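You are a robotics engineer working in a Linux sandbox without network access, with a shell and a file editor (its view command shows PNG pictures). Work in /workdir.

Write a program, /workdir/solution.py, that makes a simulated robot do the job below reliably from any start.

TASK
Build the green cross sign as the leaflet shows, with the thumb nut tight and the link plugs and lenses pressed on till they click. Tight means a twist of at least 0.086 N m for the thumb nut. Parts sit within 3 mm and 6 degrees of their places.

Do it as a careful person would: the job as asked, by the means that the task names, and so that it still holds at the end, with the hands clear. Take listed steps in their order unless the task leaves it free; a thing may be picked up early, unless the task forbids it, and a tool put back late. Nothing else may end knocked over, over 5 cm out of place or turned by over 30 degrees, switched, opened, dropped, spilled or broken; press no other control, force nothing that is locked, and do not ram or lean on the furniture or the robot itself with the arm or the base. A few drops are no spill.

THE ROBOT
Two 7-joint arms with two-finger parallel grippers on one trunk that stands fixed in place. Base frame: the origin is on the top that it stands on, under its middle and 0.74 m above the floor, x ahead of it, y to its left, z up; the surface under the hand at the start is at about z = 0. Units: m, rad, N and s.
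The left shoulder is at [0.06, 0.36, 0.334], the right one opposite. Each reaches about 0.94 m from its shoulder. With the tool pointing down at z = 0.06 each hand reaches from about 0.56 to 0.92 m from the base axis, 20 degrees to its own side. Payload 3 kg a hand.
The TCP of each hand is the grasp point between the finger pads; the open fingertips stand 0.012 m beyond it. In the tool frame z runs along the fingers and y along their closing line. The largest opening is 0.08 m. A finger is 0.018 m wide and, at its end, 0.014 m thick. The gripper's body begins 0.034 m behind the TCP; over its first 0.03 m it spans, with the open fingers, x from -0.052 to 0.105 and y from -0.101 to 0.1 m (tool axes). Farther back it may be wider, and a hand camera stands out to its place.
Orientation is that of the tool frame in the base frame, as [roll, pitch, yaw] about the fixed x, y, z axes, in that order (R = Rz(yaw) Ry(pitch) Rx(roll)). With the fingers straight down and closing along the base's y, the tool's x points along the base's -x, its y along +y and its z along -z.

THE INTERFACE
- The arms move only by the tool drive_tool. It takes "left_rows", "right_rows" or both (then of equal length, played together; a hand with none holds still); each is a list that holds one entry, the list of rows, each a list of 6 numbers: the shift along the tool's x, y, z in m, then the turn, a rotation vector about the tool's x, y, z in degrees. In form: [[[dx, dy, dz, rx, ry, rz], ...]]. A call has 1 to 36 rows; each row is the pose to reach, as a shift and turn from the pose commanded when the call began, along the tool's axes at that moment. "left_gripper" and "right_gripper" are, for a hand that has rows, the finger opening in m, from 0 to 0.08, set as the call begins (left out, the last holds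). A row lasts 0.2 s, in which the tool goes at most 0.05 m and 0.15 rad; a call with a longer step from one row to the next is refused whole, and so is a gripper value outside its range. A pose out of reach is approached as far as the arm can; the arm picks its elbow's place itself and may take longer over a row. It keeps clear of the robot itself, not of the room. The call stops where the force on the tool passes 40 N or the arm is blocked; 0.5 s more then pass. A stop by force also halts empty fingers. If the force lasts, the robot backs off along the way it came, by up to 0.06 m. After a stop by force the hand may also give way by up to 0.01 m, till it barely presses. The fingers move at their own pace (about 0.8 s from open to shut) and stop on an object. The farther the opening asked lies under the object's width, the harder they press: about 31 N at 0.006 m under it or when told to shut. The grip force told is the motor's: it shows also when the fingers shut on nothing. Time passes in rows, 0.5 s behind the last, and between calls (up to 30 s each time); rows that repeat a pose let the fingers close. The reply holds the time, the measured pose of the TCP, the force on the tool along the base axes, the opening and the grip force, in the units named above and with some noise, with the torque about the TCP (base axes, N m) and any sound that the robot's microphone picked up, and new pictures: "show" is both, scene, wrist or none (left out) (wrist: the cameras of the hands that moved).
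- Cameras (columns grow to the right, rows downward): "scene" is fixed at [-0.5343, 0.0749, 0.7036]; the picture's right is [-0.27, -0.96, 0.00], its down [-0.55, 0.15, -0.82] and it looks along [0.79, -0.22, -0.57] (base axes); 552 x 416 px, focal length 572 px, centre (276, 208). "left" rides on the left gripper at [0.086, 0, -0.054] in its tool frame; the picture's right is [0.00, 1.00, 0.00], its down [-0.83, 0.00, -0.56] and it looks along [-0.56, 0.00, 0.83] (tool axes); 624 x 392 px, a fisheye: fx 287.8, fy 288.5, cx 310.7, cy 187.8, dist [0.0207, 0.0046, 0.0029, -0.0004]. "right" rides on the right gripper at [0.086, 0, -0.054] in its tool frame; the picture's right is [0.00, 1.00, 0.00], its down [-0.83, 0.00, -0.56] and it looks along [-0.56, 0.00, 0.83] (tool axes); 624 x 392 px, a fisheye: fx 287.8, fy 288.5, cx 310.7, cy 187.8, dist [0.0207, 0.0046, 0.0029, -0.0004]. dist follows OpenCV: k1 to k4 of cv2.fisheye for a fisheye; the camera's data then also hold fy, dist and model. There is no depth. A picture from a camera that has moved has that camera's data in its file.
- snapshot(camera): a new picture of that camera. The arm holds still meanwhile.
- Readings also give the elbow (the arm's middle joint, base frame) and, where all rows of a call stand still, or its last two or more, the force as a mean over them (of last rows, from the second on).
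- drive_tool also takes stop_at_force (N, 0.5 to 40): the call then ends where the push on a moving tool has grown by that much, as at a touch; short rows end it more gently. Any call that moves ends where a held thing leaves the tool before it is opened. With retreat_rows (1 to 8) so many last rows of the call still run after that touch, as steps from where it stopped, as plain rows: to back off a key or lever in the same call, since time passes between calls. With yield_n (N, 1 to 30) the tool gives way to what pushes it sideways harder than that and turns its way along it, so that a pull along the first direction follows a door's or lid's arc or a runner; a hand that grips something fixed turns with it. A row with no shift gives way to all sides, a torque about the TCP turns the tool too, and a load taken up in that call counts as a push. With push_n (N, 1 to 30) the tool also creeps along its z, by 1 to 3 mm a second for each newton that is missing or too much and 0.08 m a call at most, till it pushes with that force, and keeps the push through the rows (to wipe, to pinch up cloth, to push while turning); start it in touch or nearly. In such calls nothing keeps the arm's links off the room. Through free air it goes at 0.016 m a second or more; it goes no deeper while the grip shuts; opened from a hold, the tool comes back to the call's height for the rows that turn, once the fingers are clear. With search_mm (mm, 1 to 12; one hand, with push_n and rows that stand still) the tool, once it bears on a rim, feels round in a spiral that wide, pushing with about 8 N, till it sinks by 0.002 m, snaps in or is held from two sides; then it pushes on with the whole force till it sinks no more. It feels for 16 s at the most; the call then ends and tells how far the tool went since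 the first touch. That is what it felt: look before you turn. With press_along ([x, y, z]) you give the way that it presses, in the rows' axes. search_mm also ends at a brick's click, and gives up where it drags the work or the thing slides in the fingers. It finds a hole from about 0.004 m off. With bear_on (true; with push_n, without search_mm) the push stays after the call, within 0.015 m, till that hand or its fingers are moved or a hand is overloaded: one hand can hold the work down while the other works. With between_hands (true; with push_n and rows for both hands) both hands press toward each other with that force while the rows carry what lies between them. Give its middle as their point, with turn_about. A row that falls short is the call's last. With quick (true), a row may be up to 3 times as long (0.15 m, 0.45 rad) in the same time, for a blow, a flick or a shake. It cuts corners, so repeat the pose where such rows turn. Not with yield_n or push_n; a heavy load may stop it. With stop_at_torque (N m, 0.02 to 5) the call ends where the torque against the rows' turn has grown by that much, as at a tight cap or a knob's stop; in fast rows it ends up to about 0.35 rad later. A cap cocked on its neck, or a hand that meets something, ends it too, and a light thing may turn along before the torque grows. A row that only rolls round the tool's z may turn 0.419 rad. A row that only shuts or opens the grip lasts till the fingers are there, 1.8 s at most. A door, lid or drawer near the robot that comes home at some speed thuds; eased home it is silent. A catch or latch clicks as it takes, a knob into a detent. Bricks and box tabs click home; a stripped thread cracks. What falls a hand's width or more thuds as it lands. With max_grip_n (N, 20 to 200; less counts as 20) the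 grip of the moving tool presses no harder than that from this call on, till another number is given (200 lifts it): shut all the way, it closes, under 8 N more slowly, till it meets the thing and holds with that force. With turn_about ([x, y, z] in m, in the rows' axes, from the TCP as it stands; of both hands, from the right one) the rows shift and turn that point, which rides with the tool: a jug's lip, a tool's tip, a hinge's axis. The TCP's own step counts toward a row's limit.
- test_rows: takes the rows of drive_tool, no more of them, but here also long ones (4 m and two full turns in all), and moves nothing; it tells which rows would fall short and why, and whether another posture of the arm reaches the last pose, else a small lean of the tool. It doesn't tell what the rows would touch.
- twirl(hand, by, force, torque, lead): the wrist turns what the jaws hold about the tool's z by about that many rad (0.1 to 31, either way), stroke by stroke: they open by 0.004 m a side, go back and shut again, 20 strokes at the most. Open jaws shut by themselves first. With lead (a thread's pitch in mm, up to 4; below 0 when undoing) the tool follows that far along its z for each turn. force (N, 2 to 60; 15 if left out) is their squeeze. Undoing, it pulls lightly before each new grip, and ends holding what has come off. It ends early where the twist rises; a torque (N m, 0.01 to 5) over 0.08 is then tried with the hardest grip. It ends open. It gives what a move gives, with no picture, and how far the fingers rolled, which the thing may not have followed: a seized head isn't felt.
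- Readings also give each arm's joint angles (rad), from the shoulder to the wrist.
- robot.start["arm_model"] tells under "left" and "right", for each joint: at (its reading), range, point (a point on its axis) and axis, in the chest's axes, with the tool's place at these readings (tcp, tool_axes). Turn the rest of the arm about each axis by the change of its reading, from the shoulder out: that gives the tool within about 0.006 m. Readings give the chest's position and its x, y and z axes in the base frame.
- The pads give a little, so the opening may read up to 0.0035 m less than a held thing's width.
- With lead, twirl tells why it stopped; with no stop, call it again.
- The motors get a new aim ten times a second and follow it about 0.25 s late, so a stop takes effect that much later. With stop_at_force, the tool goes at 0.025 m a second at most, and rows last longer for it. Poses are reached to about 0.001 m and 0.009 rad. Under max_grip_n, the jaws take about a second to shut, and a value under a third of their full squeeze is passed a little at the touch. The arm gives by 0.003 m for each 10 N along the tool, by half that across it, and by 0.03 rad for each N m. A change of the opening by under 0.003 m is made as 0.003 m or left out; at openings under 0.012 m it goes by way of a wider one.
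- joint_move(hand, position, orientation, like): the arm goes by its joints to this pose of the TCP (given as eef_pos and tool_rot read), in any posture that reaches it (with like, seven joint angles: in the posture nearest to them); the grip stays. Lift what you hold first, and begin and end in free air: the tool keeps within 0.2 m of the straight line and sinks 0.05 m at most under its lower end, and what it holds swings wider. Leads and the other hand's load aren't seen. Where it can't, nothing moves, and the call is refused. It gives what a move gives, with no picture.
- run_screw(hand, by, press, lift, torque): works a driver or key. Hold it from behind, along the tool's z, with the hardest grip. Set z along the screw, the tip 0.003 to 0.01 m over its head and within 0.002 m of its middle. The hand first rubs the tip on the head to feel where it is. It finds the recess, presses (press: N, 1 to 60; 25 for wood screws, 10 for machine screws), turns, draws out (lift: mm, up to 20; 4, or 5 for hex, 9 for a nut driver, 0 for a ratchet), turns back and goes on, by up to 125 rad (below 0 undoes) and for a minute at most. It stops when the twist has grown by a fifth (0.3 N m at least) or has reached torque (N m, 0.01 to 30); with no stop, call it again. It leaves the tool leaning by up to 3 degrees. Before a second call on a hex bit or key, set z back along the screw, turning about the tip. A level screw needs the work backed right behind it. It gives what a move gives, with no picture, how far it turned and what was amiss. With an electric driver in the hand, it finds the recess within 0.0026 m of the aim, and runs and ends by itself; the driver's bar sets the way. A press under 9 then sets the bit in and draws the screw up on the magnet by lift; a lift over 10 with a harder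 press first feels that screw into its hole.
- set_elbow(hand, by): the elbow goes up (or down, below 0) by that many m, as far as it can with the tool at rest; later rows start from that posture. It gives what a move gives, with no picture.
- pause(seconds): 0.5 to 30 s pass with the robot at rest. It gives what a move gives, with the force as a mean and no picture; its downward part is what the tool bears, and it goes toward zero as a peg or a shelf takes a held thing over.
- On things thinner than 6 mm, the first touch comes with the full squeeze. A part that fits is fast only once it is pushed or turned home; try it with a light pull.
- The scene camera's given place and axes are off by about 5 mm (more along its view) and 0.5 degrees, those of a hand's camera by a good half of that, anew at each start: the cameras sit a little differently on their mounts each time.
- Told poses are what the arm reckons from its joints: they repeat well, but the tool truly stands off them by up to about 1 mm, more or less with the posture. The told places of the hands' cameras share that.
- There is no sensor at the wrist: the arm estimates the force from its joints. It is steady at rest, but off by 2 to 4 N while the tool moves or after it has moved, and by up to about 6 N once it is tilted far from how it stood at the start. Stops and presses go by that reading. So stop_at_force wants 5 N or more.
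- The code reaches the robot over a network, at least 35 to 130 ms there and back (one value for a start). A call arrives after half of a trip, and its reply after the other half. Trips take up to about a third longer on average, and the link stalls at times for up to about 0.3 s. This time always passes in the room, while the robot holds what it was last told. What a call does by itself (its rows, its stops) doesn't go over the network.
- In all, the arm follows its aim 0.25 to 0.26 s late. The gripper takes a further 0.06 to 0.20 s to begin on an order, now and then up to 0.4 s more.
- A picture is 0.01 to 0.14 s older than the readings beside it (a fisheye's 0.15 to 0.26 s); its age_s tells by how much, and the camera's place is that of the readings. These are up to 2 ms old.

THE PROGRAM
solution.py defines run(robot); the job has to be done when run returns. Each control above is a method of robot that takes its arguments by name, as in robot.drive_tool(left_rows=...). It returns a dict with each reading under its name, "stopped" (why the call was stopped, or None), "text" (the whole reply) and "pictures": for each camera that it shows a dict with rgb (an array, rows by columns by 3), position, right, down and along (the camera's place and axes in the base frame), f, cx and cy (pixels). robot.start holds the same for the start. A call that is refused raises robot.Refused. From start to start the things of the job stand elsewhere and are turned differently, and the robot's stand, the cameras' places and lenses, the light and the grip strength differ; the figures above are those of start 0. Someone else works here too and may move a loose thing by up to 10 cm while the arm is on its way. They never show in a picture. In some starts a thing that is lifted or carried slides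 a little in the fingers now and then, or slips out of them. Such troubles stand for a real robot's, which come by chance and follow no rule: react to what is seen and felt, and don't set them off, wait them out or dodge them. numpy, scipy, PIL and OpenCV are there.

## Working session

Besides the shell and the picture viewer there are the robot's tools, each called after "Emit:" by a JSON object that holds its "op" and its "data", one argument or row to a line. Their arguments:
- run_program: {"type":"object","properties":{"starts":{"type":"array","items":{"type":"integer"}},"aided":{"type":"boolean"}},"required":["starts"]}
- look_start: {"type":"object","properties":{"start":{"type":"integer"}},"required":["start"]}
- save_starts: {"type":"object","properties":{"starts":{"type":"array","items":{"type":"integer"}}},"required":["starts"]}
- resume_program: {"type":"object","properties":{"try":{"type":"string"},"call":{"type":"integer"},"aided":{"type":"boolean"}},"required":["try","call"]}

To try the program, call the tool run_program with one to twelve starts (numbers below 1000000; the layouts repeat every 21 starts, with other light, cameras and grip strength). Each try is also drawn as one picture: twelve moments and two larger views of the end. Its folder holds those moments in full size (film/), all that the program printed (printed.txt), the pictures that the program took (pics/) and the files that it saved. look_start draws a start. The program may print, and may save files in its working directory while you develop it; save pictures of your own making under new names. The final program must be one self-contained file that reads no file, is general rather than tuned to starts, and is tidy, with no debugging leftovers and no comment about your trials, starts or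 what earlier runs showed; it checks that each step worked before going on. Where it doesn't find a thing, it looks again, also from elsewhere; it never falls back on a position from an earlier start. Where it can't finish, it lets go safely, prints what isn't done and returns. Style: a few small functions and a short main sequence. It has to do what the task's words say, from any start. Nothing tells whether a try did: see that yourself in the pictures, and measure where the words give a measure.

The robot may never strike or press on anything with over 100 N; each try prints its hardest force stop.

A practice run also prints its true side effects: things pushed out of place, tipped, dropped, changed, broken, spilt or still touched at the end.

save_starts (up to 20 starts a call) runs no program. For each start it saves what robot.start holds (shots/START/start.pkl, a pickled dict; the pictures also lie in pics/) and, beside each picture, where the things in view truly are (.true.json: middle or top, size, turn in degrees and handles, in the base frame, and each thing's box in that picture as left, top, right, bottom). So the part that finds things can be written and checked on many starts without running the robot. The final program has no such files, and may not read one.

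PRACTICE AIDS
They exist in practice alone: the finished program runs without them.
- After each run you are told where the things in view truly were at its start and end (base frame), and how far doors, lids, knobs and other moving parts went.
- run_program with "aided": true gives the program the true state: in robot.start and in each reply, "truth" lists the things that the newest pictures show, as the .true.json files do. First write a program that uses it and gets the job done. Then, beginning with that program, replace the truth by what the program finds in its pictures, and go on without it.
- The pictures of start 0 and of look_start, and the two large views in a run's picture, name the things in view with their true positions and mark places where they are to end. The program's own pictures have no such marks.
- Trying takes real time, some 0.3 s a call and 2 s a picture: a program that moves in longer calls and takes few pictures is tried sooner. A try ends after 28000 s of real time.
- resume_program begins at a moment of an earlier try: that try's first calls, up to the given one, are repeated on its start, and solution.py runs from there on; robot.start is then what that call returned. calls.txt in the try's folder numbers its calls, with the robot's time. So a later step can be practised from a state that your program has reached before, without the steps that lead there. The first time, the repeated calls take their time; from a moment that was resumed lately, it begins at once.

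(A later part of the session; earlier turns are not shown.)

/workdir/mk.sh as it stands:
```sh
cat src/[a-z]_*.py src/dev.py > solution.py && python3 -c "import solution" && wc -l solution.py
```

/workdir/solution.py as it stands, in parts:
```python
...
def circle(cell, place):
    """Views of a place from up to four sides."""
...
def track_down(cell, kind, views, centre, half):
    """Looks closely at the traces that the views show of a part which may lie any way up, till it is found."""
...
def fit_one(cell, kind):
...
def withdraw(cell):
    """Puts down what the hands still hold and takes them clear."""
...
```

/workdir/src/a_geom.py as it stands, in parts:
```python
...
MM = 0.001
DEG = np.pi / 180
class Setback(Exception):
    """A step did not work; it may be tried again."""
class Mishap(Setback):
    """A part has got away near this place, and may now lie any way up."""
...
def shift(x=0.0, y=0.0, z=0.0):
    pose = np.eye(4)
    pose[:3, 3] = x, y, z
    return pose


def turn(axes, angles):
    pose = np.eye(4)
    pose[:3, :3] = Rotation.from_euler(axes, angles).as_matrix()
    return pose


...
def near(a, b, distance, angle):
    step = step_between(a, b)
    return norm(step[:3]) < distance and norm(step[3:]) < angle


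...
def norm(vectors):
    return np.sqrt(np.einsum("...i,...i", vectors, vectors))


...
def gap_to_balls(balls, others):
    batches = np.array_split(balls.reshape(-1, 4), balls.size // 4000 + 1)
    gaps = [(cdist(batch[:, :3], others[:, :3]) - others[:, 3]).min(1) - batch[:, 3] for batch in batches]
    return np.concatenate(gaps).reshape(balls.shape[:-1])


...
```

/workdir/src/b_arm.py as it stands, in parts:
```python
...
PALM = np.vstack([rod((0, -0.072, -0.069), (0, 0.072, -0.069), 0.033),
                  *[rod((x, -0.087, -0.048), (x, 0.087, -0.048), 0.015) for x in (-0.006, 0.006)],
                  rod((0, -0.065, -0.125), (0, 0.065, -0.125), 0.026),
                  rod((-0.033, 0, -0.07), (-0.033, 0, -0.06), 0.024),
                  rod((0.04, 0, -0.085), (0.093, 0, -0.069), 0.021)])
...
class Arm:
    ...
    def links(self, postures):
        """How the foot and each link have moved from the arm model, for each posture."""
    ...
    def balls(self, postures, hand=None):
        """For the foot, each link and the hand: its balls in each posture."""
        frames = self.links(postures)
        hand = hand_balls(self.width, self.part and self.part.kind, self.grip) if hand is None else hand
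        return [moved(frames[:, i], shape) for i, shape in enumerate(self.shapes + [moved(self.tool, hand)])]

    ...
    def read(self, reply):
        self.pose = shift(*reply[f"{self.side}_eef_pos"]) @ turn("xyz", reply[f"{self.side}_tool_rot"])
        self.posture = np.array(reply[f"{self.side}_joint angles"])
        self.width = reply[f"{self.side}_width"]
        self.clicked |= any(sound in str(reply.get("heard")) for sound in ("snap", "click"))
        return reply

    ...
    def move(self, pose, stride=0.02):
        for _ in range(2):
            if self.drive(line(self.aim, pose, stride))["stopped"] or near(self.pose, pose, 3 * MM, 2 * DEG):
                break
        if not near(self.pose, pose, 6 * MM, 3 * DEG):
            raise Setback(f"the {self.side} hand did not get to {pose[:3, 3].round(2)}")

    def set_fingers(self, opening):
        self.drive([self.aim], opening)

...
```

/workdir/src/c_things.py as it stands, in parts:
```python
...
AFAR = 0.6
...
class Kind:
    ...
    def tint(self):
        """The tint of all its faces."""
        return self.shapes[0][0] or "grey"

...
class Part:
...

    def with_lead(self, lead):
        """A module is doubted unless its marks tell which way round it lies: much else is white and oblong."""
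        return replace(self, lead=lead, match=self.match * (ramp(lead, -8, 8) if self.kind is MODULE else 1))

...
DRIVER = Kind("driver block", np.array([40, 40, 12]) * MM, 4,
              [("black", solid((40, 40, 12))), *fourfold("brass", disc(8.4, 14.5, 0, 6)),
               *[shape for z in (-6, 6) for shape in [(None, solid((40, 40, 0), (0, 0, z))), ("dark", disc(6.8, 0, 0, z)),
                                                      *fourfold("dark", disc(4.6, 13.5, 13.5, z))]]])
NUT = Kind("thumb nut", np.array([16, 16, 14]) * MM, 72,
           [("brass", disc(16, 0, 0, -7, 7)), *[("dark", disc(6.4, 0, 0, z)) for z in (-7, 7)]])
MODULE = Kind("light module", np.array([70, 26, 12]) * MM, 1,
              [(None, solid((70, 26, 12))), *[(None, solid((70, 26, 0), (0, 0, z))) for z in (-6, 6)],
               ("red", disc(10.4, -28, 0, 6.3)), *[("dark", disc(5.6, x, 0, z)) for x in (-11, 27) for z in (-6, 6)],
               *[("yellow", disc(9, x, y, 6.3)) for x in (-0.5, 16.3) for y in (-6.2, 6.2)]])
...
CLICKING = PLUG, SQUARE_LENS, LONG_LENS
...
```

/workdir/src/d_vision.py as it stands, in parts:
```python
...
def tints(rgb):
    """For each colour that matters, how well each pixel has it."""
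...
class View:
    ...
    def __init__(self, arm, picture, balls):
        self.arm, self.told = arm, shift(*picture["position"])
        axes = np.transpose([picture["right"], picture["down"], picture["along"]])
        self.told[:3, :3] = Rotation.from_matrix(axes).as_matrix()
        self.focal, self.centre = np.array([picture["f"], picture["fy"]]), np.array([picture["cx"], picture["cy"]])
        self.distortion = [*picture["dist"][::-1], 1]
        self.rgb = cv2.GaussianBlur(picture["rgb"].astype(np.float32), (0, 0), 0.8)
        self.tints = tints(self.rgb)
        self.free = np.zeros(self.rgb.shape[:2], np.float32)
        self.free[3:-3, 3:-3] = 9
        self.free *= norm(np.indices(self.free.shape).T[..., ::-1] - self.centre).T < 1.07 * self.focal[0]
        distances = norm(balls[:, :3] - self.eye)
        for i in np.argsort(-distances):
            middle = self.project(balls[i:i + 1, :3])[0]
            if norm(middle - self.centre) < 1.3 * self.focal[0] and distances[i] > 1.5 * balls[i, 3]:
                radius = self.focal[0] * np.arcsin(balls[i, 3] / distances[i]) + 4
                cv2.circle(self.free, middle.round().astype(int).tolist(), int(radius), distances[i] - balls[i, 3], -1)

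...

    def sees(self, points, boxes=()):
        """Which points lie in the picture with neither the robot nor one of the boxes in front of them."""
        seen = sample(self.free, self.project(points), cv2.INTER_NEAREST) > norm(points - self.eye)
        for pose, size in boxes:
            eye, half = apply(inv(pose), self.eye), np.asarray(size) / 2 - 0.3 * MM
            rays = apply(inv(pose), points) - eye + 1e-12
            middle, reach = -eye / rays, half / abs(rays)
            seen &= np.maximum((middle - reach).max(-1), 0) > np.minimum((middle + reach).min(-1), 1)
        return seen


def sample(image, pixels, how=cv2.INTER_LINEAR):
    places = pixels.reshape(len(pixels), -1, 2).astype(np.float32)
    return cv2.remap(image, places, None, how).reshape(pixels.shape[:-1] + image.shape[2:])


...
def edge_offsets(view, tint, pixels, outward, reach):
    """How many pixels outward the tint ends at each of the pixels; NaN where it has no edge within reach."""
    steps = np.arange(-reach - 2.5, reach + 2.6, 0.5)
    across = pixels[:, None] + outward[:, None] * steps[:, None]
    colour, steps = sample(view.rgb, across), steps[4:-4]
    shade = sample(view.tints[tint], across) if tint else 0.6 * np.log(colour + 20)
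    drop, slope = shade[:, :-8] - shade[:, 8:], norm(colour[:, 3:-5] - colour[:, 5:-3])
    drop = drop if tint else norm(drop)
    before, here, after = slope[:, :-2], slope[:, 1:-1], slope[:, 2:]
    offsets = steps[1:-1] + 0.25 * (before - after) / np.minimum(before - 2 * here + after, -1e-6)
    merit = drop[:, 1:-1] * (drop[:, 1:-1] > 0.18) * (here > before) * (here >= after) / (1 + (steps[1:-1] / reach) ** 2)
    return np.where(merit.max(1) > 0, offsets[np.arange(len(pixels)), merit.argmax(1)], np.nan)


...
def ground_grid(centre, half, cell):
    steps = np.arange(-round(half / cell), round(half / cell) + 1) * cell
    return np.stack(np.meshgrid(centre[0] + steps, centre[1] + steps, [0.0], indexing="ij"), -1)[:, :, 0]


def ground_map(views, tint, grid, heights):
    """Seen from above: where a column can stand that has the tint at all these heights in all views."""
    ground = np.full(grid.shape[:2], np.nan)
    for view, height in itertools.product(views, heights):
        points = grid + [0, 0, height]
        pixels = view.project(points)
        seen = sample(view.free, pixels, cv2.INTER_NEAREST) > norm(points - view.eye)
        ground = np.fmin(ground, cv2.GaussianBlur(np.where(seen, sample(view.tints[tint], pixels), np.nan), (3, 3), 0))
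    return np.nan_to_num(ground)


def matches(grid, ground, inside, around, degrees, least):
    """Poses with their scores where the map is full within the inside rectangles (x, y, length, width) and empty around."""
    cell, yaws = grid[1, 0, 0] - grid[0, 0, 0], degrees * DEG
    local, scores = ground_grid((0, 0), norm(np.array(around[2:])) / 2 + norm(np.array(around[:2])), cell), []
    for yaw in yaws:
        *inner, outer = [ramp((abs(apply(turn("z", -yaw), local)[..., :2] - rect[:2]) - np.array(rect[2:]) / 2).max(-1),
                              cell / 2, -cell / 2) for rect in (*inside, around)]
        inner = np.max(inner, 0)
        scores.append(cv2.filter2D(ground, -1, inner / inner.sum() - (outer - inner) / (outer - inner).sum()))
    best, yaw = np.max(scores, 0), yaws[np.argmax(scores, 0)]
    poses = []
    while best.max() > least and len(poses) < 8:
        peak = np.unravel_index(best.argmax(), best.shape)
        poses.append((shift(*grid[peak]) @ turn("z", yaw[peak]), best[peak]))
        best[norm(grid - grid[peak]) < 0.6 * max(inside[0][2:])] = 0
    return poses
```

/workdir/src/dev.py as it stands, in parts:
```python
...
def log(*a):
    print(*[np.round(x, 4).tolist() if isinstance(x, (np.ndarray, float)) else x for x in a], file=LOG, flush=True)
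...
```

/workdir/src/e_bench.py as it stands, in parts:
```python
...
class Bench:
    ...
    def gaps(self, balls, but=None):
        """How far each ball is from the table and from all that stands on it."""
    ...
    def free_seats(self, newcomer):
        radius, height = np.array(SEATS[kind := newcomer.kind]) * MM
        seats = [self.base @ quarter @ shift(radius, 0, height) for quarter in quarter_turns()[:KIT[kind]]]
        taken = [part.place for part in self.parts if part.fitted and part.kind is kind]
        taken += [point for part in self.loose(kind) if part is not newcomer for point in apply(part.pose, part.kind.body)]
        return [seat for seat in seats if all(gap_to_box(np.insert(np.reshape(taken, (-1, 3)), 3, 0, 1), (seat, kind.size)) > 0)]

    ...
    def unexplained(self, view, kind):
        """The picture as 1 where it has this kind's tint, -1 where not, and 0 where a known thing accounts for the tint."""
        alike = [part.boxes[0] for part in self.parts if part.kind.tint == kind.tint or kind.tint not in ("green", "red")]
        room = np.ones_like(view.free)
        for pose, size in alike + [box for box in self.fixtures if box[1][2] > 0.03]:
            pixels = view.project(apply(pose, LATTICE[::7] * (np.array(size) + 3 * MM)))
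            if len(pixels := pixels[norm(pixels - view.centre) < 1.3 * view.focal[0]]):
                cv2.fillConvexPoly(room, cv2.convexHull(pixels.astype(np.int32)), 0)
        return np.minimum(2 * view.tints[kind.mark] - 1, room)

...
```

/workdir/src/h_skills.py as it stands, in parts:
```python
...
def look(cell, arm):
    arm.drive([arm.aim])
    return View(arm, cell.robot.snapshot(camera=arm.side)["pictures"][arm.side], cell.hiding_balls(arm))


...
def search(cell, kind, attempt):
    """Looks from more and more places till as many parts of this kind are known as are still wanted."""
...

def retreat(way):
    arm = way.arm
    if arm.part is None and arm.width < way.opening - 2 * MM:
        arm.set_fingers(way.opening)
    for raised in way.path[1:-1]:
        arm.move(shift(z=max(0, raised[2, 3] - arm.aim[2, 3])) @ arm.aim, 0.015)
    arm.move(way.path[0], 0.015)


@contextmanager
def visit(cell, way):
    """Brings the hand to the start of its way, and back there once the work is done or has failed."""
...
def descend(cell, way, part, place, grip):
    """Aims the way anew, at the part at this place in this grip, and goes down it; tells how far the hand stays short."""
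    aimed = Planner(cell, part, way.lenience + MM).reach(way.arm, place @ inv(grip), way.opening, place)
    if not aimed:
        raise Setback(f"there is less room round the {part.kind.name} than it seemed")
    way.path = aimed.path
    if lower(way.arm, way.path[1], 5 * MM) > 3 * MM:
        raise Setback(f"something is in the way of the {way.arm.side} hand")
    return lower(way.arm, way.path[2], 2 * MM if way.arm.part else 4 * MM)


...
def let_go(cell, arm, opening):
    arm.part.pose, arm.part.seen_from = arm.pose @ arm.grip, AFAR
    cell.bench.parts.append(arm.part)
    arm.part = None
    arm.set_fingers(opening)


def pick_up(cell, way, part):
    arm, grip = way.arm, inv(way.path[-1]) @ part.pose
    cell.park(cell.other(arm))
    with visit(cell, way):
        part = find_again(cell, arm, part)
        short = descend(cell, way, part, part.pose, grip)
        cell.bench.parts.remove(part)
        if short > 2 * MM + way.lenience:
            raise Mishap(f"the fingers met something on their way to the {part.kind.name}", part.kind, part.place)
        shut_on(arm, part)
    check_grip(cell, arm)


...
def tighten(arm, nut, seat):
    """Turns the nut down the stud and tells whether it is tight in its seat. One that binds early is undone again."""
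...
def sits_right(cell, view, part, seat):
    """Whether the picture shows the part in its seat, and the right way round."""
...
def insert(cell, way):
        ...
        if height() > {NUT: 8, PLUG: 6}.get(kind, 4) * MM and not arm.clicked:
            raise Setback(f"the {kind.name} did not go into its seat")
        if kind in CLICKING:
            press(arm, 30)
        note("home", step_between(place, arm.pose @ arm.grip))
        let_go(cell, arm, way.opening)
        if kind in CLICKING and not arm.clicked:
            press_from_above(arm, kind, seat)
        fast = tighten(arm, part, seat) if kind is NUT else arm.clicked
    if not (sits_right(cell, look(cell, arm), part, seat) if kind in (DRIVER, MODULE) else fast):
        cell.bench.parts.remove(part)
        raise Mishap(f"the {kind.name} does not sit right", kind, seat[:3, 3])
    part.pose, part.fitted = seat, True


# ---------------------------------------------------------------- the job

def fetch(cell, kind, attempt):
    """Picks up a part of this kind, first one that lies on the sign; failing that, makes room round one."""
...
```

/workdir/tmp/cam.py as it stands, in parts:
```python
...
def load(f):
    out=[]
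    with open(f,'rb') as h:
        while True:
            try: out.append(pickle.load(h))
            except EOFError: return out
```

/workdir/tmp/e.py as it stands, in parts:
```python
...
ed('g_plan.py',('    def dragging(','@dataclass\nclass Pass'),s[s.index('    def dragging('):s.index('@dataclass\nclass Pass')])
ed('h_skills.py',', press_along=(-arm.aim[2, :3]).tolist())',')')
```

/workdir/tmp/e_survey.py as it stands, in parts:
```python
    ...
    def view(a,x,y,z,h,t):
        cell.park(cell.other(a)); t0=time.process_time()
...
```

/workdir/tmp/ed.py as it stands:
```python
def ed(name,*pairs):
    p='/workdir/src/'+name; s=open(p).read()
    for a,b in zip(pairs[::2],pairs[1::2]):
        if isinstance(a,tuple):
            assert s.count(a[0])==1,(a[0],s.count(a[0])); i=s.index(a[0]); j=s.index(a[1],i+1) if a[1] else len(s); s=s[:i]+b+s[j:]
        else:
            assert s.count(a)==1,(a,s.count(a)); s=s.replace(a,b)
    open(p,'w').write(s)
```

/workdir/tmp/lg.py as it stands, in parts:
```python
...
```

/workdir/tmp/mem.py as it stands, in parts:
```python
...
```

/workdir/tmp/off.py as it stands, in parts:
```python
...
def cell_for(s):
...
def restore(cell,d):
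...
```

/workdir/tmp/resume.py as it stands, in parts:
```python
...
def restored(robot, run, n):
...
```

```bash
cd /workdir/tmp && cat > e1.py <<'EOF'
from ed import ed
ed('d_vision.py',
'''    cell, yaws = grid[1, 0, 0] - grid[0, 0, 0], degrees * DEG
    local, scores = ground_grid((0, 0), norm(np.array(around[2:])) / 2 + norm(np.array(around[:2])), cell), []
    for yaw in yaws:
''','''    cell, (best, yaws) = grid[1, 0, 0] - grid[0, 0, 0], np.zeros((2, *ground.shape))
    local = ground_grid((0, 0), norm(np.array(around[2:])) / 2 + norm(np.array(around[:2])), cell)
    for yaw in degrees * DEG:
''',
'''        scores.append(cv2.filter2D(ground, -1, inner / inner.sum() - (outer - inner) / (outer - inner).sum()))
    best, yaw = np.max(scores, 0), yaws[np.argmax(scores, 0)]
''','''        scores = cv2.filter2D(ground, -1, inner / inner.sum() - (outer - inner) / (outer - inner).sum())
        best, yaws = np.maximum(scores, best), np.where(scores > best, yaw, yaws)
''',
'turn("z", yaw[peak])','turn("z", yaws[peak])',
'''        self.tints = tints(self.rgb)
''','''        self.tints = {name: np.int16(1000 * shade) for name, shade in tints(self.rgb).items()}
''',
'''    def sees(self, points, boxes=()):''','''    def shade(self, tint, pixels=None):
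        """How well the pixels, or all of the picture, have this tint."""
        return (self.tints[tint] if pixels is None else sample(self.tints[tint], pixels)) / np.float32(1000)

    def sees(self, points, boxes=()):''',
'sample(view.tints[tint], across)','view.shade(tint, across)',
'sample(view.tints[tint], pixels), np.nan','view.shade(tint, pixels), np.nan')
ed('e_bench.py','2 * view.tints[kind.mark] - 1','2 * view.shade(kind.mark) - 1')
ed('h_skills.py',
('def retreat(way):','@contextmanager'),
'''def retreat(way):
    """Takes the hand up and back to where its way began, without turning it."""
    arm = way.arm
    if arm.part is None and arm.width < way.opening - 2 * MM:
        arm.set_fingers(way.opening)
    for raised in way.path[1:-1]:
        arm.move(shift(z=max(0, raised[2, 3] - arm.aim[2, 3])) @ arm.aim, 0.015)
    arm.move(shift(*(way.path[0] - arm.aim)[:3, 3]) @ arm.aim, 0.015)


''')
EOF
python3 e1.py; cd /workdir; OMP_NUM_THREADS=1 timeout 550 python3 tmp/mem.py | cut -c1-100; for r in 034 038; do for f in runs/${r}_*/log.txt; do grep -A3 "twirl" $f | tail -1 | grep -o "rows': \[[^]]*\]" | awk -F, '{printf "%d ", $6}'; done; done; echo; grep -h twirl runs/038_start{93,94,92}/log.txt | grep -o " q \[[^]]*\]"
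```

```text
import 90
load 0.1 [0, 0] 103 MB
views 0.8 [107, 129] 238 MB
{'green': 'int16', 'yellow': 'int16', 'red': 'int16', 'grey': 'int16', 'wood': 'int16', 'any': 'int1
cal 0.7 [107, 108] 238 MB
fix 13.3 [107, 132] 246 MB
notice 29.6 [107, 147] 263 MB
traces 0.8 [107, 192] 328 MB
identify 6.2 [108, 117] 328 MB
route 0.2 [108, 115] 328 MB
route 0.3 [108, 116] 328 MB
route 0.8 [108, 159] 328 MB
taking 0.4 [108, 109] 328 MB
freeing 2.0 [108, 115] 328 MB
-135 -135 -122 -114 -176 0 15 25 -134 -133 34 -10 10 -131 -134 -137 -126 23 44 24 -123 163 11 
 q [0.23, 0.911, 0.876, 1.904, -0.984, 0.822, -3.412]
 q [0.234, 0.916, 0.874, 1.901, -0.991, 0.829, -3.423]
 q [0.424, 0.777, 0.648, 1.927, -0.737, 0.688, -1.894]
 q [0.269, 0.873, 0.826, 1.915, -0.932, 0.78, -3.367]
 q [0.243, 0.911, 0.866, 1.899, -0.977, 0.826, -3.368]
 q [0.627, 0.691, 0.435, 1.944, -0.485, 0.613, -0.777]
 q [0.257, 0.895, 0.848, 1.901, -0.948, 0.817, -3.342]
 q [0.344, 0.829, 0.738, 1.911, -0.829, 0.74, -2.414]
```

```bash
cd /workdir; cat > tmp/x.py <<'EOF'
from off import *
import re
for r in sorted(glob.glob('runs/03[0148]_*')):
    L=open(r+'/log.txt').read().split('\n'); I=[i for i,l in enumerate(L) if ' twirl ' in l]
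    if not I: continue
    c=cell_for(int(r.split('start')[1])); d=load(r+'/pics00.pkl')[-1]; d['pic']['rgb']=cv2.imdecode(d['pic']['rgb'],1); restore(c,d); c.bench.parts=[]
    arm=c.left if "'left'" in L[I[0]] else c.right; arm.part=None
    Q=np.array([eval(re.search(r' q (\[[^]]*\])',L[i])[1]) for i in [I[0]-1]+I]); links=arm.balls(Q,PALM)
    limb=np.concatenate(links[3:7],1); j=abs(Q[:,2]).argmax()
    print(r[14:],arm.side[0],Q[0,[2,6]].round(1),Q[j,[2,6]].round(1),(c.bench.gaps(limb).min(1)[[0,j]]*1e3).round(),(gap_to_balls(limb,c.trunk).min()*1e3).round(),end=' | ')
EOF
OMP_NUM_THREADS=1 python3 tmp/x.py
```

```text
42 l [ 0.1 -0.2] [ 0.8 -3.3] [127. 122.] 182.0 | 43 l [ 0.1 -0.1] [ 0.9 -3.3] [126. 122.] 185.0 | 44 l [0. 0.] [ 0.8 -3.3] [126. 123.] 170.0 | 45 l [ 0.1 -0.4] [ 0.9 -3.4] [126. 120.] 191.0 | 46 l [-0.   0.8] [ 0.9 -3.3] [126. 123.] 158.0 | 47 l [ 0.  -1.3] [ 0.9 -3.4] [127. 121.] 173.0 | 48 l [ 0.  -1.3] [ 0.9 -3.4] [127. 119.] 172.0 | 49 l [ 0. -2.] [ 0.9 -3.3] [126. 121.] 174.0 | 50 l [ 0.1 -0.7] [ 0.8 -3.4] [127. 123.] 187.0 | 51 l [-0.   1.1] [ 0.9 -3.4] [126. 123.] 162.0 | 52 l [ 0.1 -1.3] [ 0.9 -3.3] [125. 119.] 175.0 | 53 l [ 0.  -1.3] [ 0.9 -3.3] [127. 121.] 173.0 | 54 l [ 0.1 -1.3] [ 0.9 -3.3] [126. 118.] 176.0 | 55 r [-1.1 -1.1] [-1.1 -1.1] [126. 126.] 80.0 | 56 l [0. 0.] [ 0.8 -3.3] [126. 123.] 172.0 | 57 r [-1.1 -1.1] [-1.1 -1.1] [127. 127.] 82.0 | 58 l [ 0.1 -0.4] [ 0.8 -3.3] [126. 121.] 192.0 | 59 l [ 0.1 -0.2] [ 0.9 -3.3] [126. 124.] 180.0 | 60 l [ 0.1 -2.7] [ 0.8 -3.4] [126. 121.] 121.0 | 61 l [ 0.1 -1.3] [ 0.9 -3.4] [128. 121.] 181.0 | 63 l [0.  0.6] [ 0.9 -3.4] [126. 123.] 172.0 | 64 l [ 0.1 -0.2] [ 0.9 -3.3] [126. 123.] 183.0 | 65 l [-0.   0.2] [ 0.9 -3.3] [126. 121.] 159.0 | 66 l [0. 0.] [ 0.9 -3.4] [126. 122.] 170.0 | 67 l [0.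  0.5] [ 0.9 -3.4] [125. 119.] 168.0 | 68 l [ 0.  -1.3] [ 0.9 -3.4] [121. 112.] 174.0 | 69 l [ 0.1 -1.3] [ 0.9 -3.4] [126. 119.] 174.0 | 70 l [ 0.1 -2.1] [ 0.9 -3.3] [126. 120.] 176.0 | 71 l [ 0.1 -0.7] [ 0.8 -3.3] [126. 124.] 186.0 | 72 l [-0.   1.1] [ 0.9 -3.4] [127. 122.] 163.0 | 73 l [ 0.1 -1.3] [ 0.9 -3.4] [127. 120.] 177.0 | 78 r [-1.1 -1.3] [-1.1 -1.3] [126. 126.] 81.0 | 79 l [ 0.  -1.3] [ 0.9 -3.3] [127. 120.] 172.0 | 84 l [0.  0.6] [ 0.9 -3.4] [127. 123.] 170.0 | 85 l [-0.1  1.3] [ 0.9 -3.3] [126. 123.] 154.0 | 86 l [-0.   0.8] [ 0.9 -3.3] [127. 123.] 160.0 | 87 l [0. 0.] [ 0.8 -3.3] [127. 123.] 169.0 | 89 l [ 0.  -1.3] [ 0.9 -3.3] [126. 121.] 171.0 | 90 l [ 0.  -1.3] [ 0.9 -3.3] [126. 122.] 173.0 | 91 l [ 0.1 -2. ] [ 0.8 -3.3] [126. 120.] 174.0 | 92 l [ 0.1 -0.7] [ 0.8 -3.3] [126. 122.] 187.0 | 93 l [-0.  1.] [ 0.9 -3.4] [127. 124.] 162.0 | 94 l [ 0.  -1.3] [ 0.9 -3.4] [126. 121.] 172.0 | 
```

```bash
cd /workdir; python3 tmp/lg.py 038_start85 113 140 | cut -c1-250; echo; python3 tmp/lg.py 038_start85 594 629 | cut -c1-250
```

```text
  snap 105
>> grip thumb nut [0 0 0 0 -0.1 0.0] [0.94 0.0]
# 106 184.9 {left: [0 0 0.03 0.0025 0.114 0 7] stop_at_force: 7} -> [0.3578 -0.1722 0.0766] F [-0.5 0.8 0.5] w 0.0142 41.1  cpu0.1
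# 107 188.2 {left: [0 -0.0001 0.029 0 0 0 15] stop_at_force: 7} -> [0.3579 -0.172 0.0556] F [0.9 0 2.0] w 0.0142 40.5 stopped in row 14 (left hand): the force on the tool changed by as much as was asked; the commanded pose now lies on the rows line a
>> short 0.0082
# 108 194.2 {left: [still 3] push_n: 12 search_mm: 3} -> [0.3579 -0.1721 0.0555] F [-1.3 0.6 2.9] w 0.0142 41.2 stopped in row 3 (left hand): it sank and bears again or is held from two sides the left tool went since the first touch: [0 -0.0001 -0.00
>> searched [0.3 0.3 -8.0 0 0.3 -0.4]
# 109 195.1 {left: [0.0001 0.0001 -0.021 0 0 0 2]} -> [0.3578 -0.1721 0.0768] F [0.6 -0.6 0.3] w 0.0142 41.2  
# 110 196.3 {left: [-0.0002 -0.0003 -0.03 0.0025 -0.2916 0.4293 3]} -> [0.3575 -0.1727 0.1068] F [-0.7 -0.9 -0.3] w 0.0142 41.0  
>> SETBACK the thumb nut did not go into its seat
# 111 199.2 joint_move {left [0.358 -0.173 0.106]} -> [0.3575 -0.1727 0.1064] F [-0.3 0.4 1.0] w 0.0142 41.0  cpu0.2
# 112 200.0 {left: [still 1]} -> [0.3579 -0.1726 0.1068] F [-0.1 1.0 1.7] w 0.0142 40.7  
  snap 113
>> grip thumb nut [-0.2 0 4.0 0 -0.1 0.0] [0.97 0.0]
# 114 202.2 {left: [0.0002 0 0.026 0.0009 0.07 0 6] stop_at_force: 7} -> [0.3578 -0.1728 0.0799] F [0.3 -0.5 2.1] w 0.0142 41.1  cpu0.4
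# 115 205.5 {left: [0 -0.0001 0.029 0 0 0 15] stop_at_force: 7} -> [0.3573 -0.1723 0.0571] F [-0.9 -0.8 2.8] w 0.0142 41.2 stopped in row 14 (left hand): the force on the tool changed by as much as was asked; the commanded pose now lies on the rows l
>> short 0.0056
# 116 211.7 {left: [still 3] push_n: 12 search_mm: 5} -> [0.3573 -0.1724 0.0569] F [-1.0 -1.1 2.9] w 0.0142 40.6 stopped in row 3 (left hand): it sank and bears again or is held from two sides the left tool went since the first touch: [0 0 -0.0002] 
>> searched [0.1 0.3 -5.4 0 0 0.3]
>> home [0.3 -0.1 5.4 0 0 -0.3]
# 117 212.7 {left: [still 1] left_gripper: 0.022} -> [0.3573 -0.1723 0.0569] F [-0.5 -1.2 2.5] w 0.0221 0.1  
# 118 213.4 {left: [-0.0003 0 0.0025 0.2058 -0.1146 0 1]} -> [0.3574 -0.1726 0.0546] F [-1.5 0.1 2.0] w 0.0221 0.0  
# 119 276.5 twirl {left by: 25.133 force: 15 torque: 0.13 lead: 1.0} -> [0.358 -0.1722 0.0524] F [-0.8 -0.6 0.9] w 0.0245 0.1 fingers rolled: 20.944 | strokes: 7 
>> turned 3.3333 0.0021
# 120 277.3 {left: [0.0002 0.0004 0.0013 -0.6069 -0.4011 0 1]} -> [0.3579 -0.1723 0.0509] F [-1.1 0.7 0.0] w 0.0245 0.1  
# 121 336.9 twirl {left by: 25.133 force: 15 torque: 0.13 lead: 1.0} -> [0.3577 -0.1727 0.0497] F [-1.1 0.7 1.0] w 0.0245 0.1 fingers rolled: 15.708 | strokes: 6 
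>> turned 2.5 -0.0004
# 122 337.7 {left: [-0.0004 0.0002 0.0007 -0.3777 0.1146 0 1]} -> [0.3577 -0.1727 0.0487] F [-1.3 0.8 1.2] w 0.0245 0.0  

# 514 928.0 joint_move {left [0.382 -0.026 0.269]} -> [0.3815 -0.0261 0.2679] F [-0.2 -0.9 1.2] w 0.0101 0.0  cpu5.1
# 515 929.7 joint_move {left [0.475 0.093 0.376]} -> [0.4746 0.0933 0.375] F [0 -2.4 1.3] w 0.0101 0.2  
# 516 931.8 joint_move {left [0.5 0.239 0.482]} -> [0.4991 0.239 0.4825] F [0.3 -1.6 0.9] w 0.0101 0.0  
# 517 933.1 joint_move {left [0.45 0.37 0.58]} -> [0.4502 0.3702 0.5808] F [0.7 -1.6 1.1] w 0.0101 0.0  
# 518 934.2 {right: [still 1] right_gripper: 0.042} -> [0.3603 -0.6298 0.5496] F [-0.6 -0.2 0.9] w 0.042 0.0  
# 519 936.7 joint_move {right [0.523 -0.371 0.477]} -> [0.5236 -0.3712 0.4766] F [-1.2 -3.7 2.5] w 0.042 0.0  cpu0.2
# 520 938.8 joint_move {right [0.505 -0.129 0.381]} -> [0.506 -0.1286 0.3809] F [-0.9 -4.0 3.7] w 0.042 0.0  
# 521 940.3 joint_move {right [0.45 -0.053 0.265]} -> [0.4503 -0.0531 0.2643] F [-0.3 -2.8 3.1] w 0.042 0.0  
# 522 941.8 joint_move {right [0.363 -0.04 0.161]} -> [0.3636 -0.0396 0.1604] F [0 -2.7 2.8] w 0.042 0.1  
# 523 joint_move {right [0.223 -0.149 0.087]} REFUSED it found no way there; nothing moved
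# 524 943.3 joint_move {right [0.282 -0.083 0.099]} -> [0.2825 -0.0833 0.099] F [0.3 -2.1 2.4] w 0.042 0.1  
# 525 joint_move {right [0.223 -0.149 0.087]} REFUSED it found no way there; nothing moved
# 526 944.6 joint_move {right [0.25 -0.115 0.087]} -> [0.2504 -0.1158 0.0874] F [0 -0.5 2.2] w 0.042 0.0  
# 527 joint_move {right [0.223 -0.149 0.087]} REFUSED it found no way there; nothing moved
# 528 test {right: [0.0381 -0.0123 -0.0167 8.2302 1.9447 -6.3592 3]} right hand would fall short: row 3 (row 3: the arm would meet the robots body; short by 0.015 m and 0.07 rad; another posture of the arm reaches the last pose)
# 529 joint_move {right [0.223 -0.149 0.087]} REFUSED it found no way there; nothing moved
# 530 test {right: [0.0381 -0.0123 -0.0167 8.2302 1.9447 -6.3592 3]} right hand would fall short: row 3 (row 3: the arm would meet the robots body; short by 0.015 m and 0.07 rad; another posture of the arm reaches the last pose)
# 531 joint_move {right [0.223 -0.149 0.087]} REFUSED it found no way there; nothing moved
# 532 test {right: [0.0381 -0.0123 -0.0167 8.2302 1.9447 -6.3592 3]} right hand would fall short: row 3 (row 3: the arm would meet the robots body; short by 0.015 m and 0.07 rad; another posture of the arm reaches the last pose)
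# 533 joint_move {right [0.223 -0.149 0.087]} REFUSED it found no way there; nothing moved
# 534 test {right: [0.0381 -0.0123 -0.0167 8.2302 1.9447 -6.3592 3]} right hand would fall short: row 3 (row 3: the arm would meet the robots body; short by 0.015 m and 0.07 rad; another posture of the arm reaches the last pose)
# 535 joint_move {right [0.223 -0.149 0.087]} REFUSED it found no way there; nothing moved
# 536 test {right: [0.0381 -0.0123 -0.0167 8.2302 1.9447 -6.3592 3]} right hand would fall short: row 3 (row 3: the arm would meet the robots body; short by 0.015 m and 0.07 rad; another posture of the arm reaches the last pose)
>> SETBACK the right arm finds no free way to [ 0.22 -0.15  0.09]
# 537 947.1 {right: [still 1] right_gripper: 0.042} -> [0.2505 -0.1156 0.0875] F [0.1 -0.5 2.1] w 0.042 0.0  cpu0.7
# 538 joint_move {right [0.223 -0.149 0.087]} REFUSED it found no way there; nothing moved
# 539 test {right: [0.0381 -0.0123 -0.0167 8.2302 1.9447 -6.3592 3]} right hand would fall short: row 3 (row 3: the arm would meet the robots body; short by 0.015 m and 0.07 rad; another posture of the arm reaches the last pose)
# 540 joint_move {right [0.223 -0.149 0.087]} REFUSED it found no way there; nothing moved
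# 541 test {right: [0.0381 -0.0123 -0.0167 8.2302 1.9447 -6.3592 3]} right hand would fall short: row 3 (row 3: the arm would meet the robots body; short by 0.015 m and 0.07 rad; another posture of the arm reaches the last pose)
# 542 joint_move {right [0.223 -0.149 0.087]} REFUSED it found no way there; nothing moved
# 543 test {right: [0.0381 -0.0123 -0.0167 8.2302 1.9447 -6.3592 3]} right hand would fall short: row 3 (row 3: the arm would meet the robots body; short by 0.015 m and 0.07 rad; another posture of the arm reaches the last pose)
# 544 joint_move {right [0.223 -0.149 0.087]} REFUSED it found no way there; nothing moved
# 545 test {right: [0.0381 -0.0123 -0.0167 8.2302 1.9447 -6.3592 3]} right hand would fall short: row 3 (row 3: the arm would meet the robots body; short by 0.015 m and 0.07 rad; another posture of the arm reaches the last pose)
# 546 joint_move {right [0.223 -0.149 0.087]} REFUSED it found no way there; nothing moved
# 547 test {right: [0.0381 -0.0123 -0.0167 8.2302 1.9447 -6.3592 3]} right hand would fall short: row 3 (row 3: the arm would meet the robots body; short by 0.015 m and 0.07 rad; another posture of the arm reaches the last pose)
>> SETBACK the right arm finds no free way to [ 0.22 -0.15  0.09]
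```

```bash
cd /workdir/tmp && cat > e1.py <<'EOF'
from ed import ed
ed('h_skills.py',
'''    if not aimed:
        raise Setback(f"there is less room round the {part.kind.name} than it seemed")
''','''    if not aimed or not near(aimed.path[-1], way.path[-1], 0.03, 25 * DEG):
        raise Setback(f"the {part.kind.name} cannot be handled as was planned")
''',
'''        short = descend(cell, way, part, part.pose, grip)
        cell.bench.parts.remove(part)
''','''        short = descend(cell, way, part, part.pose, grip)
        on_stud = part.kind is NUT and norm((part.pose - cell.bench.base)[:2, 3]) < 4 * MM
        if on_stud and tighten(arm, part, seat := cell.bench.free_seats(part)[0]):
            return part.fix_in(seat)
        cell.bench.parts.remove(part)
''',
'''    arm.part.pose, arm.part.seen_from = arm.pose @ arm.grip, AFAR
''','''    arm.part.pose, arm.part.seen_from, arm.part.tumbled = arm.pose @ arm.grip, AFAR, True
''',
('''        fast = tighten(arm, part, seat) if kind is NUT else arm.clicked
''','''

# ---------------------------------------------------------------- the job'''),
'''        if kind in CLICKING and arm.clicked or kind is NUT and tighten(arm, part, seat):
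            return part.fix_in(seat)
    if kind in (DRIVER, MODULE) and sits_right(cell, look(cell, arm), part, seat):
        return part.fix_in(seat)
    cell.bench.parts.remove(part)
    raise Mishap(f"the {kind.name} does not sit right", kind, seat[:3, 3])
''')
ed('c_things.py','''    def with_lead(self, lead):''','''    def fix_in(self, seat):
        self.pose, self.fitted = seat, True

    def with_lead(self, lead):''')
EOF
python3 e1.py; cd /workdir; cat tmp/resume.py; cat tmp/t.py; grep -n "^# 20[0-9] \|^# 21[0-9] " runs/038_start93/log.txt | cut -c1-60 | tail -14
```

```text
import glob
def restored(robot, run, n):
    best = None
    for f in sorted(glob.glob(f'/workdir/runs/{run}/pics*.pkl')):
        with open(f, 'rb') as h:
            while True:
                try: d = pickle.load(h)
                except EOFError: break
                if d['n'] <= n: best = d['mine']
    K = {k.name: k for k in KIT}; m = best; cell = Cell(robot); b = cell.bench
    P = lambda p: p and Part(**{**{k: v for k, v in p.items() if k in Part.__dataclass_fields__}, 'kind': K[p['kind']]})
    for a in cell.arms: a.mount, p, a.grip = m['arms'][a.side]; a.part = P(p)
    b.rack = m['rack']; b.base, b.leaflet, b.block, b.parts = m['base'], m['leaflet'], m['block'], [P(p) for p in m['parts']]
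    b.list_fixtures()
    return cell

def _run(robot):
    cell = restored(robot, '034_start78', 60)
    for kind, at in (MODULE, (0.179, -0.28)), (PLUG, (0.148, -0.037)), (LONG_LENS, (0.285, -0.338)), (NUT, (0.236, 0.147)):
        stuck = min(cell.bench.loose(kind), key=lambda p: norm(p.place[:2] - at))
        way, pull = next(w for w in Planner(cell, stuck, 2 * MM).dragging(stuck.pose) if w[0].path[-1][2, 2] > -0.9)
        note(kind.name, stuck.place, pull[:3, 3], way.path[-1][:3, 2])
        drag(cell, way, pull)
        cell.bench.parts.remove(stuck)
        track_down(cell, kind, circle(cell, stuck.place), stuck.place, 0.25)
    withdraw(cell)
228:# 206 508.6 drive_tool {'left_rows': [0.0, 0.0, 0.0, -0.
230:# 207 511.0 joint_move {'hand': 'left', 'position': [0.4
231:# 208 513.7 joint_move {'hand': 'left', 'position': [0.3
232:# 209 514.5 drive_tool {'left_rows': [0.0, 0.0, 0.0, 0.0
233:# 210 snapshot {'camera': 'left'} 
234:# 211 519.2 joint_move {'hand': 'left', 'position': [0.3
235:# 212 522.3 joint_move {'hand': 'left', 'position': [0.3
236:# 213 523.1 drive_tool {'left_rows': [0.0, 0.0, 0.0, -0.
237:# 214 snapshot {'camera': 'left'} 
238:# 215 525.9 joint_move {'hand': 'left', 'position': [0.4
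239:# 216 526.7 drive_tool {'left_rows': [0.0, 0.0, 0.0, 0.0
240:# 217 snapshot {'camera': 'left'} 
241:# 218 529.9 joint_move {'hand': 'left', 'position': [0.3
242:# 219 530.7 drive_tool {'left_rows': [0.0, 0.0, 0.0, -0.
```

```bash
cd /workdir; cat > tmp/t.py <<'EOF'

def _run(robot):
    cell = restored(robot, '038_start93', 186)
    arm = cell.left; arm.part = None
    arm.move(shift(z=0.06) @ arm.aim)
    at = arm.aim[:3, 3]
    track_down(cell, NUT, circle(cell, at), at, 0.25)
    fit_one(cell, NUT)
    fit_one(cell, MODULE)
    withdraw(cell)
EOF
sh mk.sh; cat tmp/resume.py tmp/t.py >> solution.py; sed -n 184,188p runs/038_start93/calls.txt
```

```text
1727 solution.py
184 322.3 s drive_tool
185 328.5 s drive_tool
186 329.5 s drive_tool
187 330.3 s drive_tool
188 393.8 s twirl
```

Emit:
{"op": "resume_program", "data": {
  "try": "038_start93",
  "call": 186,
  "aided": true
}}

```text
start 93: the program ran to its end; ended at 560 s after 55 calls; force stops 0; side effects: none; picture: runs/039_start93/film.png
truly, at the start (base frame, m): driver block middle [0.07, -0.069, 0.006], turned 160.0 degrees; light module middle [0.162, -0.276, 0.006], turned 106.0 degrees; light module middle [0.2, -0.021, 0.006], turned -40.0 degrees; light module middle [0.295, 0.11, 0.006], turned 27.0 degrees; light module middle [0.365, 0.226, 0.006], turned -60.0 degrees; thumb nut middle [0.261, -0.058, 0.007], turned -128.0 degrees; square lens middle [0.288, -0.423, 0.021], turned 44.0 degrees; link plug middle [0.117, -0.189, 0.006], turned 86.0 degrees; long lens middle [0.589, -0.27, 0.021], turned -59.0 degrees; link plug middle [0.317, 0.042, 0.006], turned -146.0 degrees; long lens middle [0.521, -0.393, 0.021], turned 56.0 degrees; link plug middle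 [0.073, 0.09, 0.006], turned 111.0 degrees; long lens middle [0.407, -0.507, 0.021], turned 109.0 degrees; link plug middle [0.142, 0.236, 0.006], turned 57.0 degrees; long lens middle [0.717, -0.246, 0.021], turned 44.0 degrees; sign leaflet middle [0.557, 0.013, 0.133], turned -45.0 degrees
truly, at the end (base frame, m): driver block middle [0.358, -0.173, 0.028], turned 45.0 degrees; light module middle [0.162, -0.276, 0.006], turned 106.0 degrees; light module middle [0.408, -0.123, 0.028], turned 45.0 degrees; light module middle [0.295, 0.11, 0.006], turned 27.0 degrees; light module middle [0.365, 0.226, 0.006], turned -60.0 degrees; thumb nut middle [0.358, -0.173, 0.041], turned 98.0 degrees; square lens middle [0.288, -0.423, 0.021], turned 44.0 degrees; link plug middle [0.117, -0.189, 0.006], turned 86.0 degrees; long lens middle [0.589, -0.27, 0.021], turned -59.0 degrees; link plug middle [0.317, 0.042, 0.006], turned -146.0 degrees; long lens middle [0.521, -0.393, 0.021], turned 56.0 degrees; link plug middle [0.073, 0.09, 0.006], turned 111.0 degrees; long lens middle [0.407, -0.507, 0.021], turned 109.0 degrees; link plug middle [0.142, 0.236, 0.006], turned 57.0 degrees; long lens middle [0.717, -0.246, 0.021], turned 44.0 degrees
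```

```bash
cd /workdir; grep ">>" runs/039_start93/log.txt | cut -c1-120; sh mk.sh; python3 tmp/lg.py 038_start94 82 130 | grep -v "joint_move\|still\|snap" | cut -c1-200;  python3 tmp/lg.py 038_start86 1017 1027 | cut -c1-200; python3 tmp/lg.py 038_start85 972 988 | cut -c1-200
```

```text
>> found thumb nut [0.3581, -0.1727, 0.0458] [0.0008, -0.0, 1.0] 0.7149 0.0 True
>> seen thumb nut [-0.8, 0.6, 0.0, -0.0, -0.0, -0.4] 0.7149 0.0
>> turned 2.7777 0.0021
>> turned 2.5 -0.0004
>> turned 0.7611 -0.0012
>> seen light module [0.9, 0.7, 0.0, 0.0, 0.0, -0.0] 0.8446 334.5
>> grip light module [-0.2, -0.0, 0.1, -0.0, 0.3, -0.0] [0.75, 0.0]
>> grip light module [-0.3, -0.0, -0.1, -0.0, -0.1, 0.0] [0.77, 0.0]
>> short 0.0005
>> home [-0.4, -0.3, 0.2, 0.1, 0.0, 0.0]
>> seated [-0.4, 0.2, 0.3, -0.0, -0.0, 0.1] [0.98, 47.3]
1727 solution.py
>> seated [-0.2 0.9 -0.2 0.2 0 -0.1] [0.61 36.3]
>> SETBACK no thumb nut can be grasped where it lies
>> SETBACK no thumb nut can be grasped where it lies
>> SETBACK no thumb nut can be grasped where it lies
>> seen thumb nut [0.3 0.5 0 0 0 -0.8] 0.8137 0.0
>> SETBACK there is less room round the thumb nut than it seemed
>> seen thumb nut [0.5 0 0 0 0 1.5] 0.769 0.0
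# 102 200.5 {right: [0.0008 0.0003 0.0559 1.2589 0 -0.8815 12] stop_at_force: 7} -> [0.1429 -0.2623 0.0226] F [-4.0 0.1 1.5] w 0.08 0.0  cpu1.0
# 103 201.3 {right: [-0.0018 0 0.0013 0 0 0 1] stop_at_force: 7} -> [0.143 -0.2625 0.0207] F [-3.3 0.9 2.0] w 0.08 0.1  
# 105 203.8 {right: [0.0018 0 -0.0013 0 0 0 1]} -> [0.143 -0.2621 0.0225] F [-3.7 1.5 1.4] w 0.0141 43.4  
# 106 205.2 {right: [0 0 -0.055 0 0 0 4]} -> [0.1866 -0.2496 0.0542] F [-2.3 0.1 -0.6] w 0.0141 43.7  
>> grip thumb nut [-0.6 0 -1.4 0 1.0 0.0] [0.65 0.0]
>> grip thumb nut [3.0 0 -2.8 0 0.3 0.0] [0.51 0.0]
# 113 215.2 {right: [-0.003 0 0.0578 -0.0012 -0.3187 -0.0007 12] stop_at_force: 7} -> [0.3528 -0.0452 0.0347] F [0 2.6 2.3] w 0.0141 43.1  cpu0.4
# 114 216.7 {right: [-0.0048 0 0.0035 0 0 0 4] stop_at_force: 7} -> [0.3523 -0.0455 0.0328] F [-0.3 2.3 0.5] w 0.0141 43.1 stopped in row 4 (right hand): the force on the tool changed by as much as wa
>> laid 0.0045 0
# 878 1682.7 joint_move {left [0.149 -0.077 0.123]} -> [0.1491 -0.0768 0.1234] F [0.1 -2.9 2.1] w 0.0684 0.1  
# 879 1683.5 {left: [still 1]} -> [0.1493 -0.0767 0.1229] F [-0.1 -2.4 2.3] w 0.0684 0.0  
  snap 880
>> seen long lens [0.5 0.4 0 0 0 -0.3] 0.8564 17.6
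# 881 1685.7 {left: [0.0005 -0.0004 0.03 0.0001 0.0003 0.3189 7] stop_at_force: 7} -> [0.1496 -0.0766 0.0928] F [-0.7 -2.7 1.9] w 0.0684 0.1  cpu0.1
# 882 1689.4 {left: [0 0 0.057 0 0 0 15] stop_at_force: 7} -> [0.1495 -0.0765 0.0357] F [0.3 -2.1 1.6] w 0.0684 0.1  
# 883 1691.0 {left: [still 1] left_gripper: 0.0} -> [0.1495 -0.0765 0.0356] F [0 -2.2 1.6] w 0.0 30.7  
# 884 1692.4 {left: [still 1] left_gripper: 0.068} -> [0.1495 -0.0764 0.0355] F [0.3 -2.1 1.4] w 0.0678 0.0  
# 885 1693.8 {left: [0 0 -0.057 0 0 0 4]} -> [0.1499 -0.0759 0.0931] F [-1.2 -2.2 1.4] w 0.0678 0.0  
# 886 1694.8 {left: [0 0 -0.03 0 0 0 2]} -> [0.15 -0.0769 0.123] F [-1.3 -1.3 0.9] w 0.0678 0.1  
>> SETBACK the fingers did not shut on the long lens
# 840 1427.9 joint_move {right [0.422 -0.134 0.141]} -> [0.4224 -0.1342 0.1409] F [-0.1 0.2 -0.9] w 0.0754 0.1  cpu0.2
# 841 1429.5 joint_move {right [0.512 -0.128 0.208]} -> [0.5123 -0.1276 0.2079] F [-0.9 0.6 -0.5] w 0.0754 0.0  
# 842 1431.6 joint_move {right [0.641 -0.275 0.092]} -> [0.6418 -0.275 0.0914] F [-1.1 1.8 -0.8] w 0.0754 0.1  
# 843 1432.4 {right: [still 1]} -> [0.6418 -0.2747 0.0916] F [-1.0 1.9 -0.8] w 0.0754 0.0  
  snap 844
>> seen long lens [-0.8 0.1 0 0 0 -0.1] 0.8657 15.6
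# 845 1435.5 {right: [0.0006 0.0003 0.0554 -0.0632 0.0004 0.0987 12] stop_at_force: 7} -> [0.631 -0.303 0.0443] F [0.2 1.9 0.9] w 0.0754 0.0  cpu0.1
# 846 1436.5 {right: [-0.0032 0 0.0051 0 0 0 2] stop_at_force: 7} -> [0.6312 -0.3027 0.0387] F [-1.0 2.0 0.5] w 0.0754 0.0  
# 847 1438.1 {right: [still 1] right_gripper: 0.0} -> [0.6312 -0.3024 0.0388] F [-0.8 1.8 0.0] w 0.055 40.7  
# 848 1438.9 {right: [0.0032 0 -0.0051 0 0 0 1]} -> [0.6307 -0.3029 0.0449] F [-0.9 2.2 -2.2] w 0.055 40.5  
# 849 1440.2 {right: [0 0 -0.055 0 0 0 4]} -> [0.641 -0.2756 0.0912] F [0 2.2 -1.2] w 0.055 40.5  
# 850 1441.0 {right: [still 1]} -> [0.6411 -0.2758 0.0913] F [0 2.2 -1.2] w 0.055 40.9  
  snap 851
>> grip long lens [7.2 2.6 3.8 7.1 -0.3 -10.8] [0.97 0.0]
# 852 1447.0 joint_move {right [0.438 -0.096 0.149]} -> [0.5747 -0.1881 0.1176] F [-1.6 2.7 0.3] w 0.0 32.1 stopped (right hand): the held thing left the tool stopped (right hand): the held thing left
# 853 1448.1 {right: [still 1] right_gripper: 0.01} -> [0.5755 -0.193 0.1159] F [-0.9 1.9 1.1] w 0.0101 0.1  
>> SETBACK a long lens slipped out of the fingers
```

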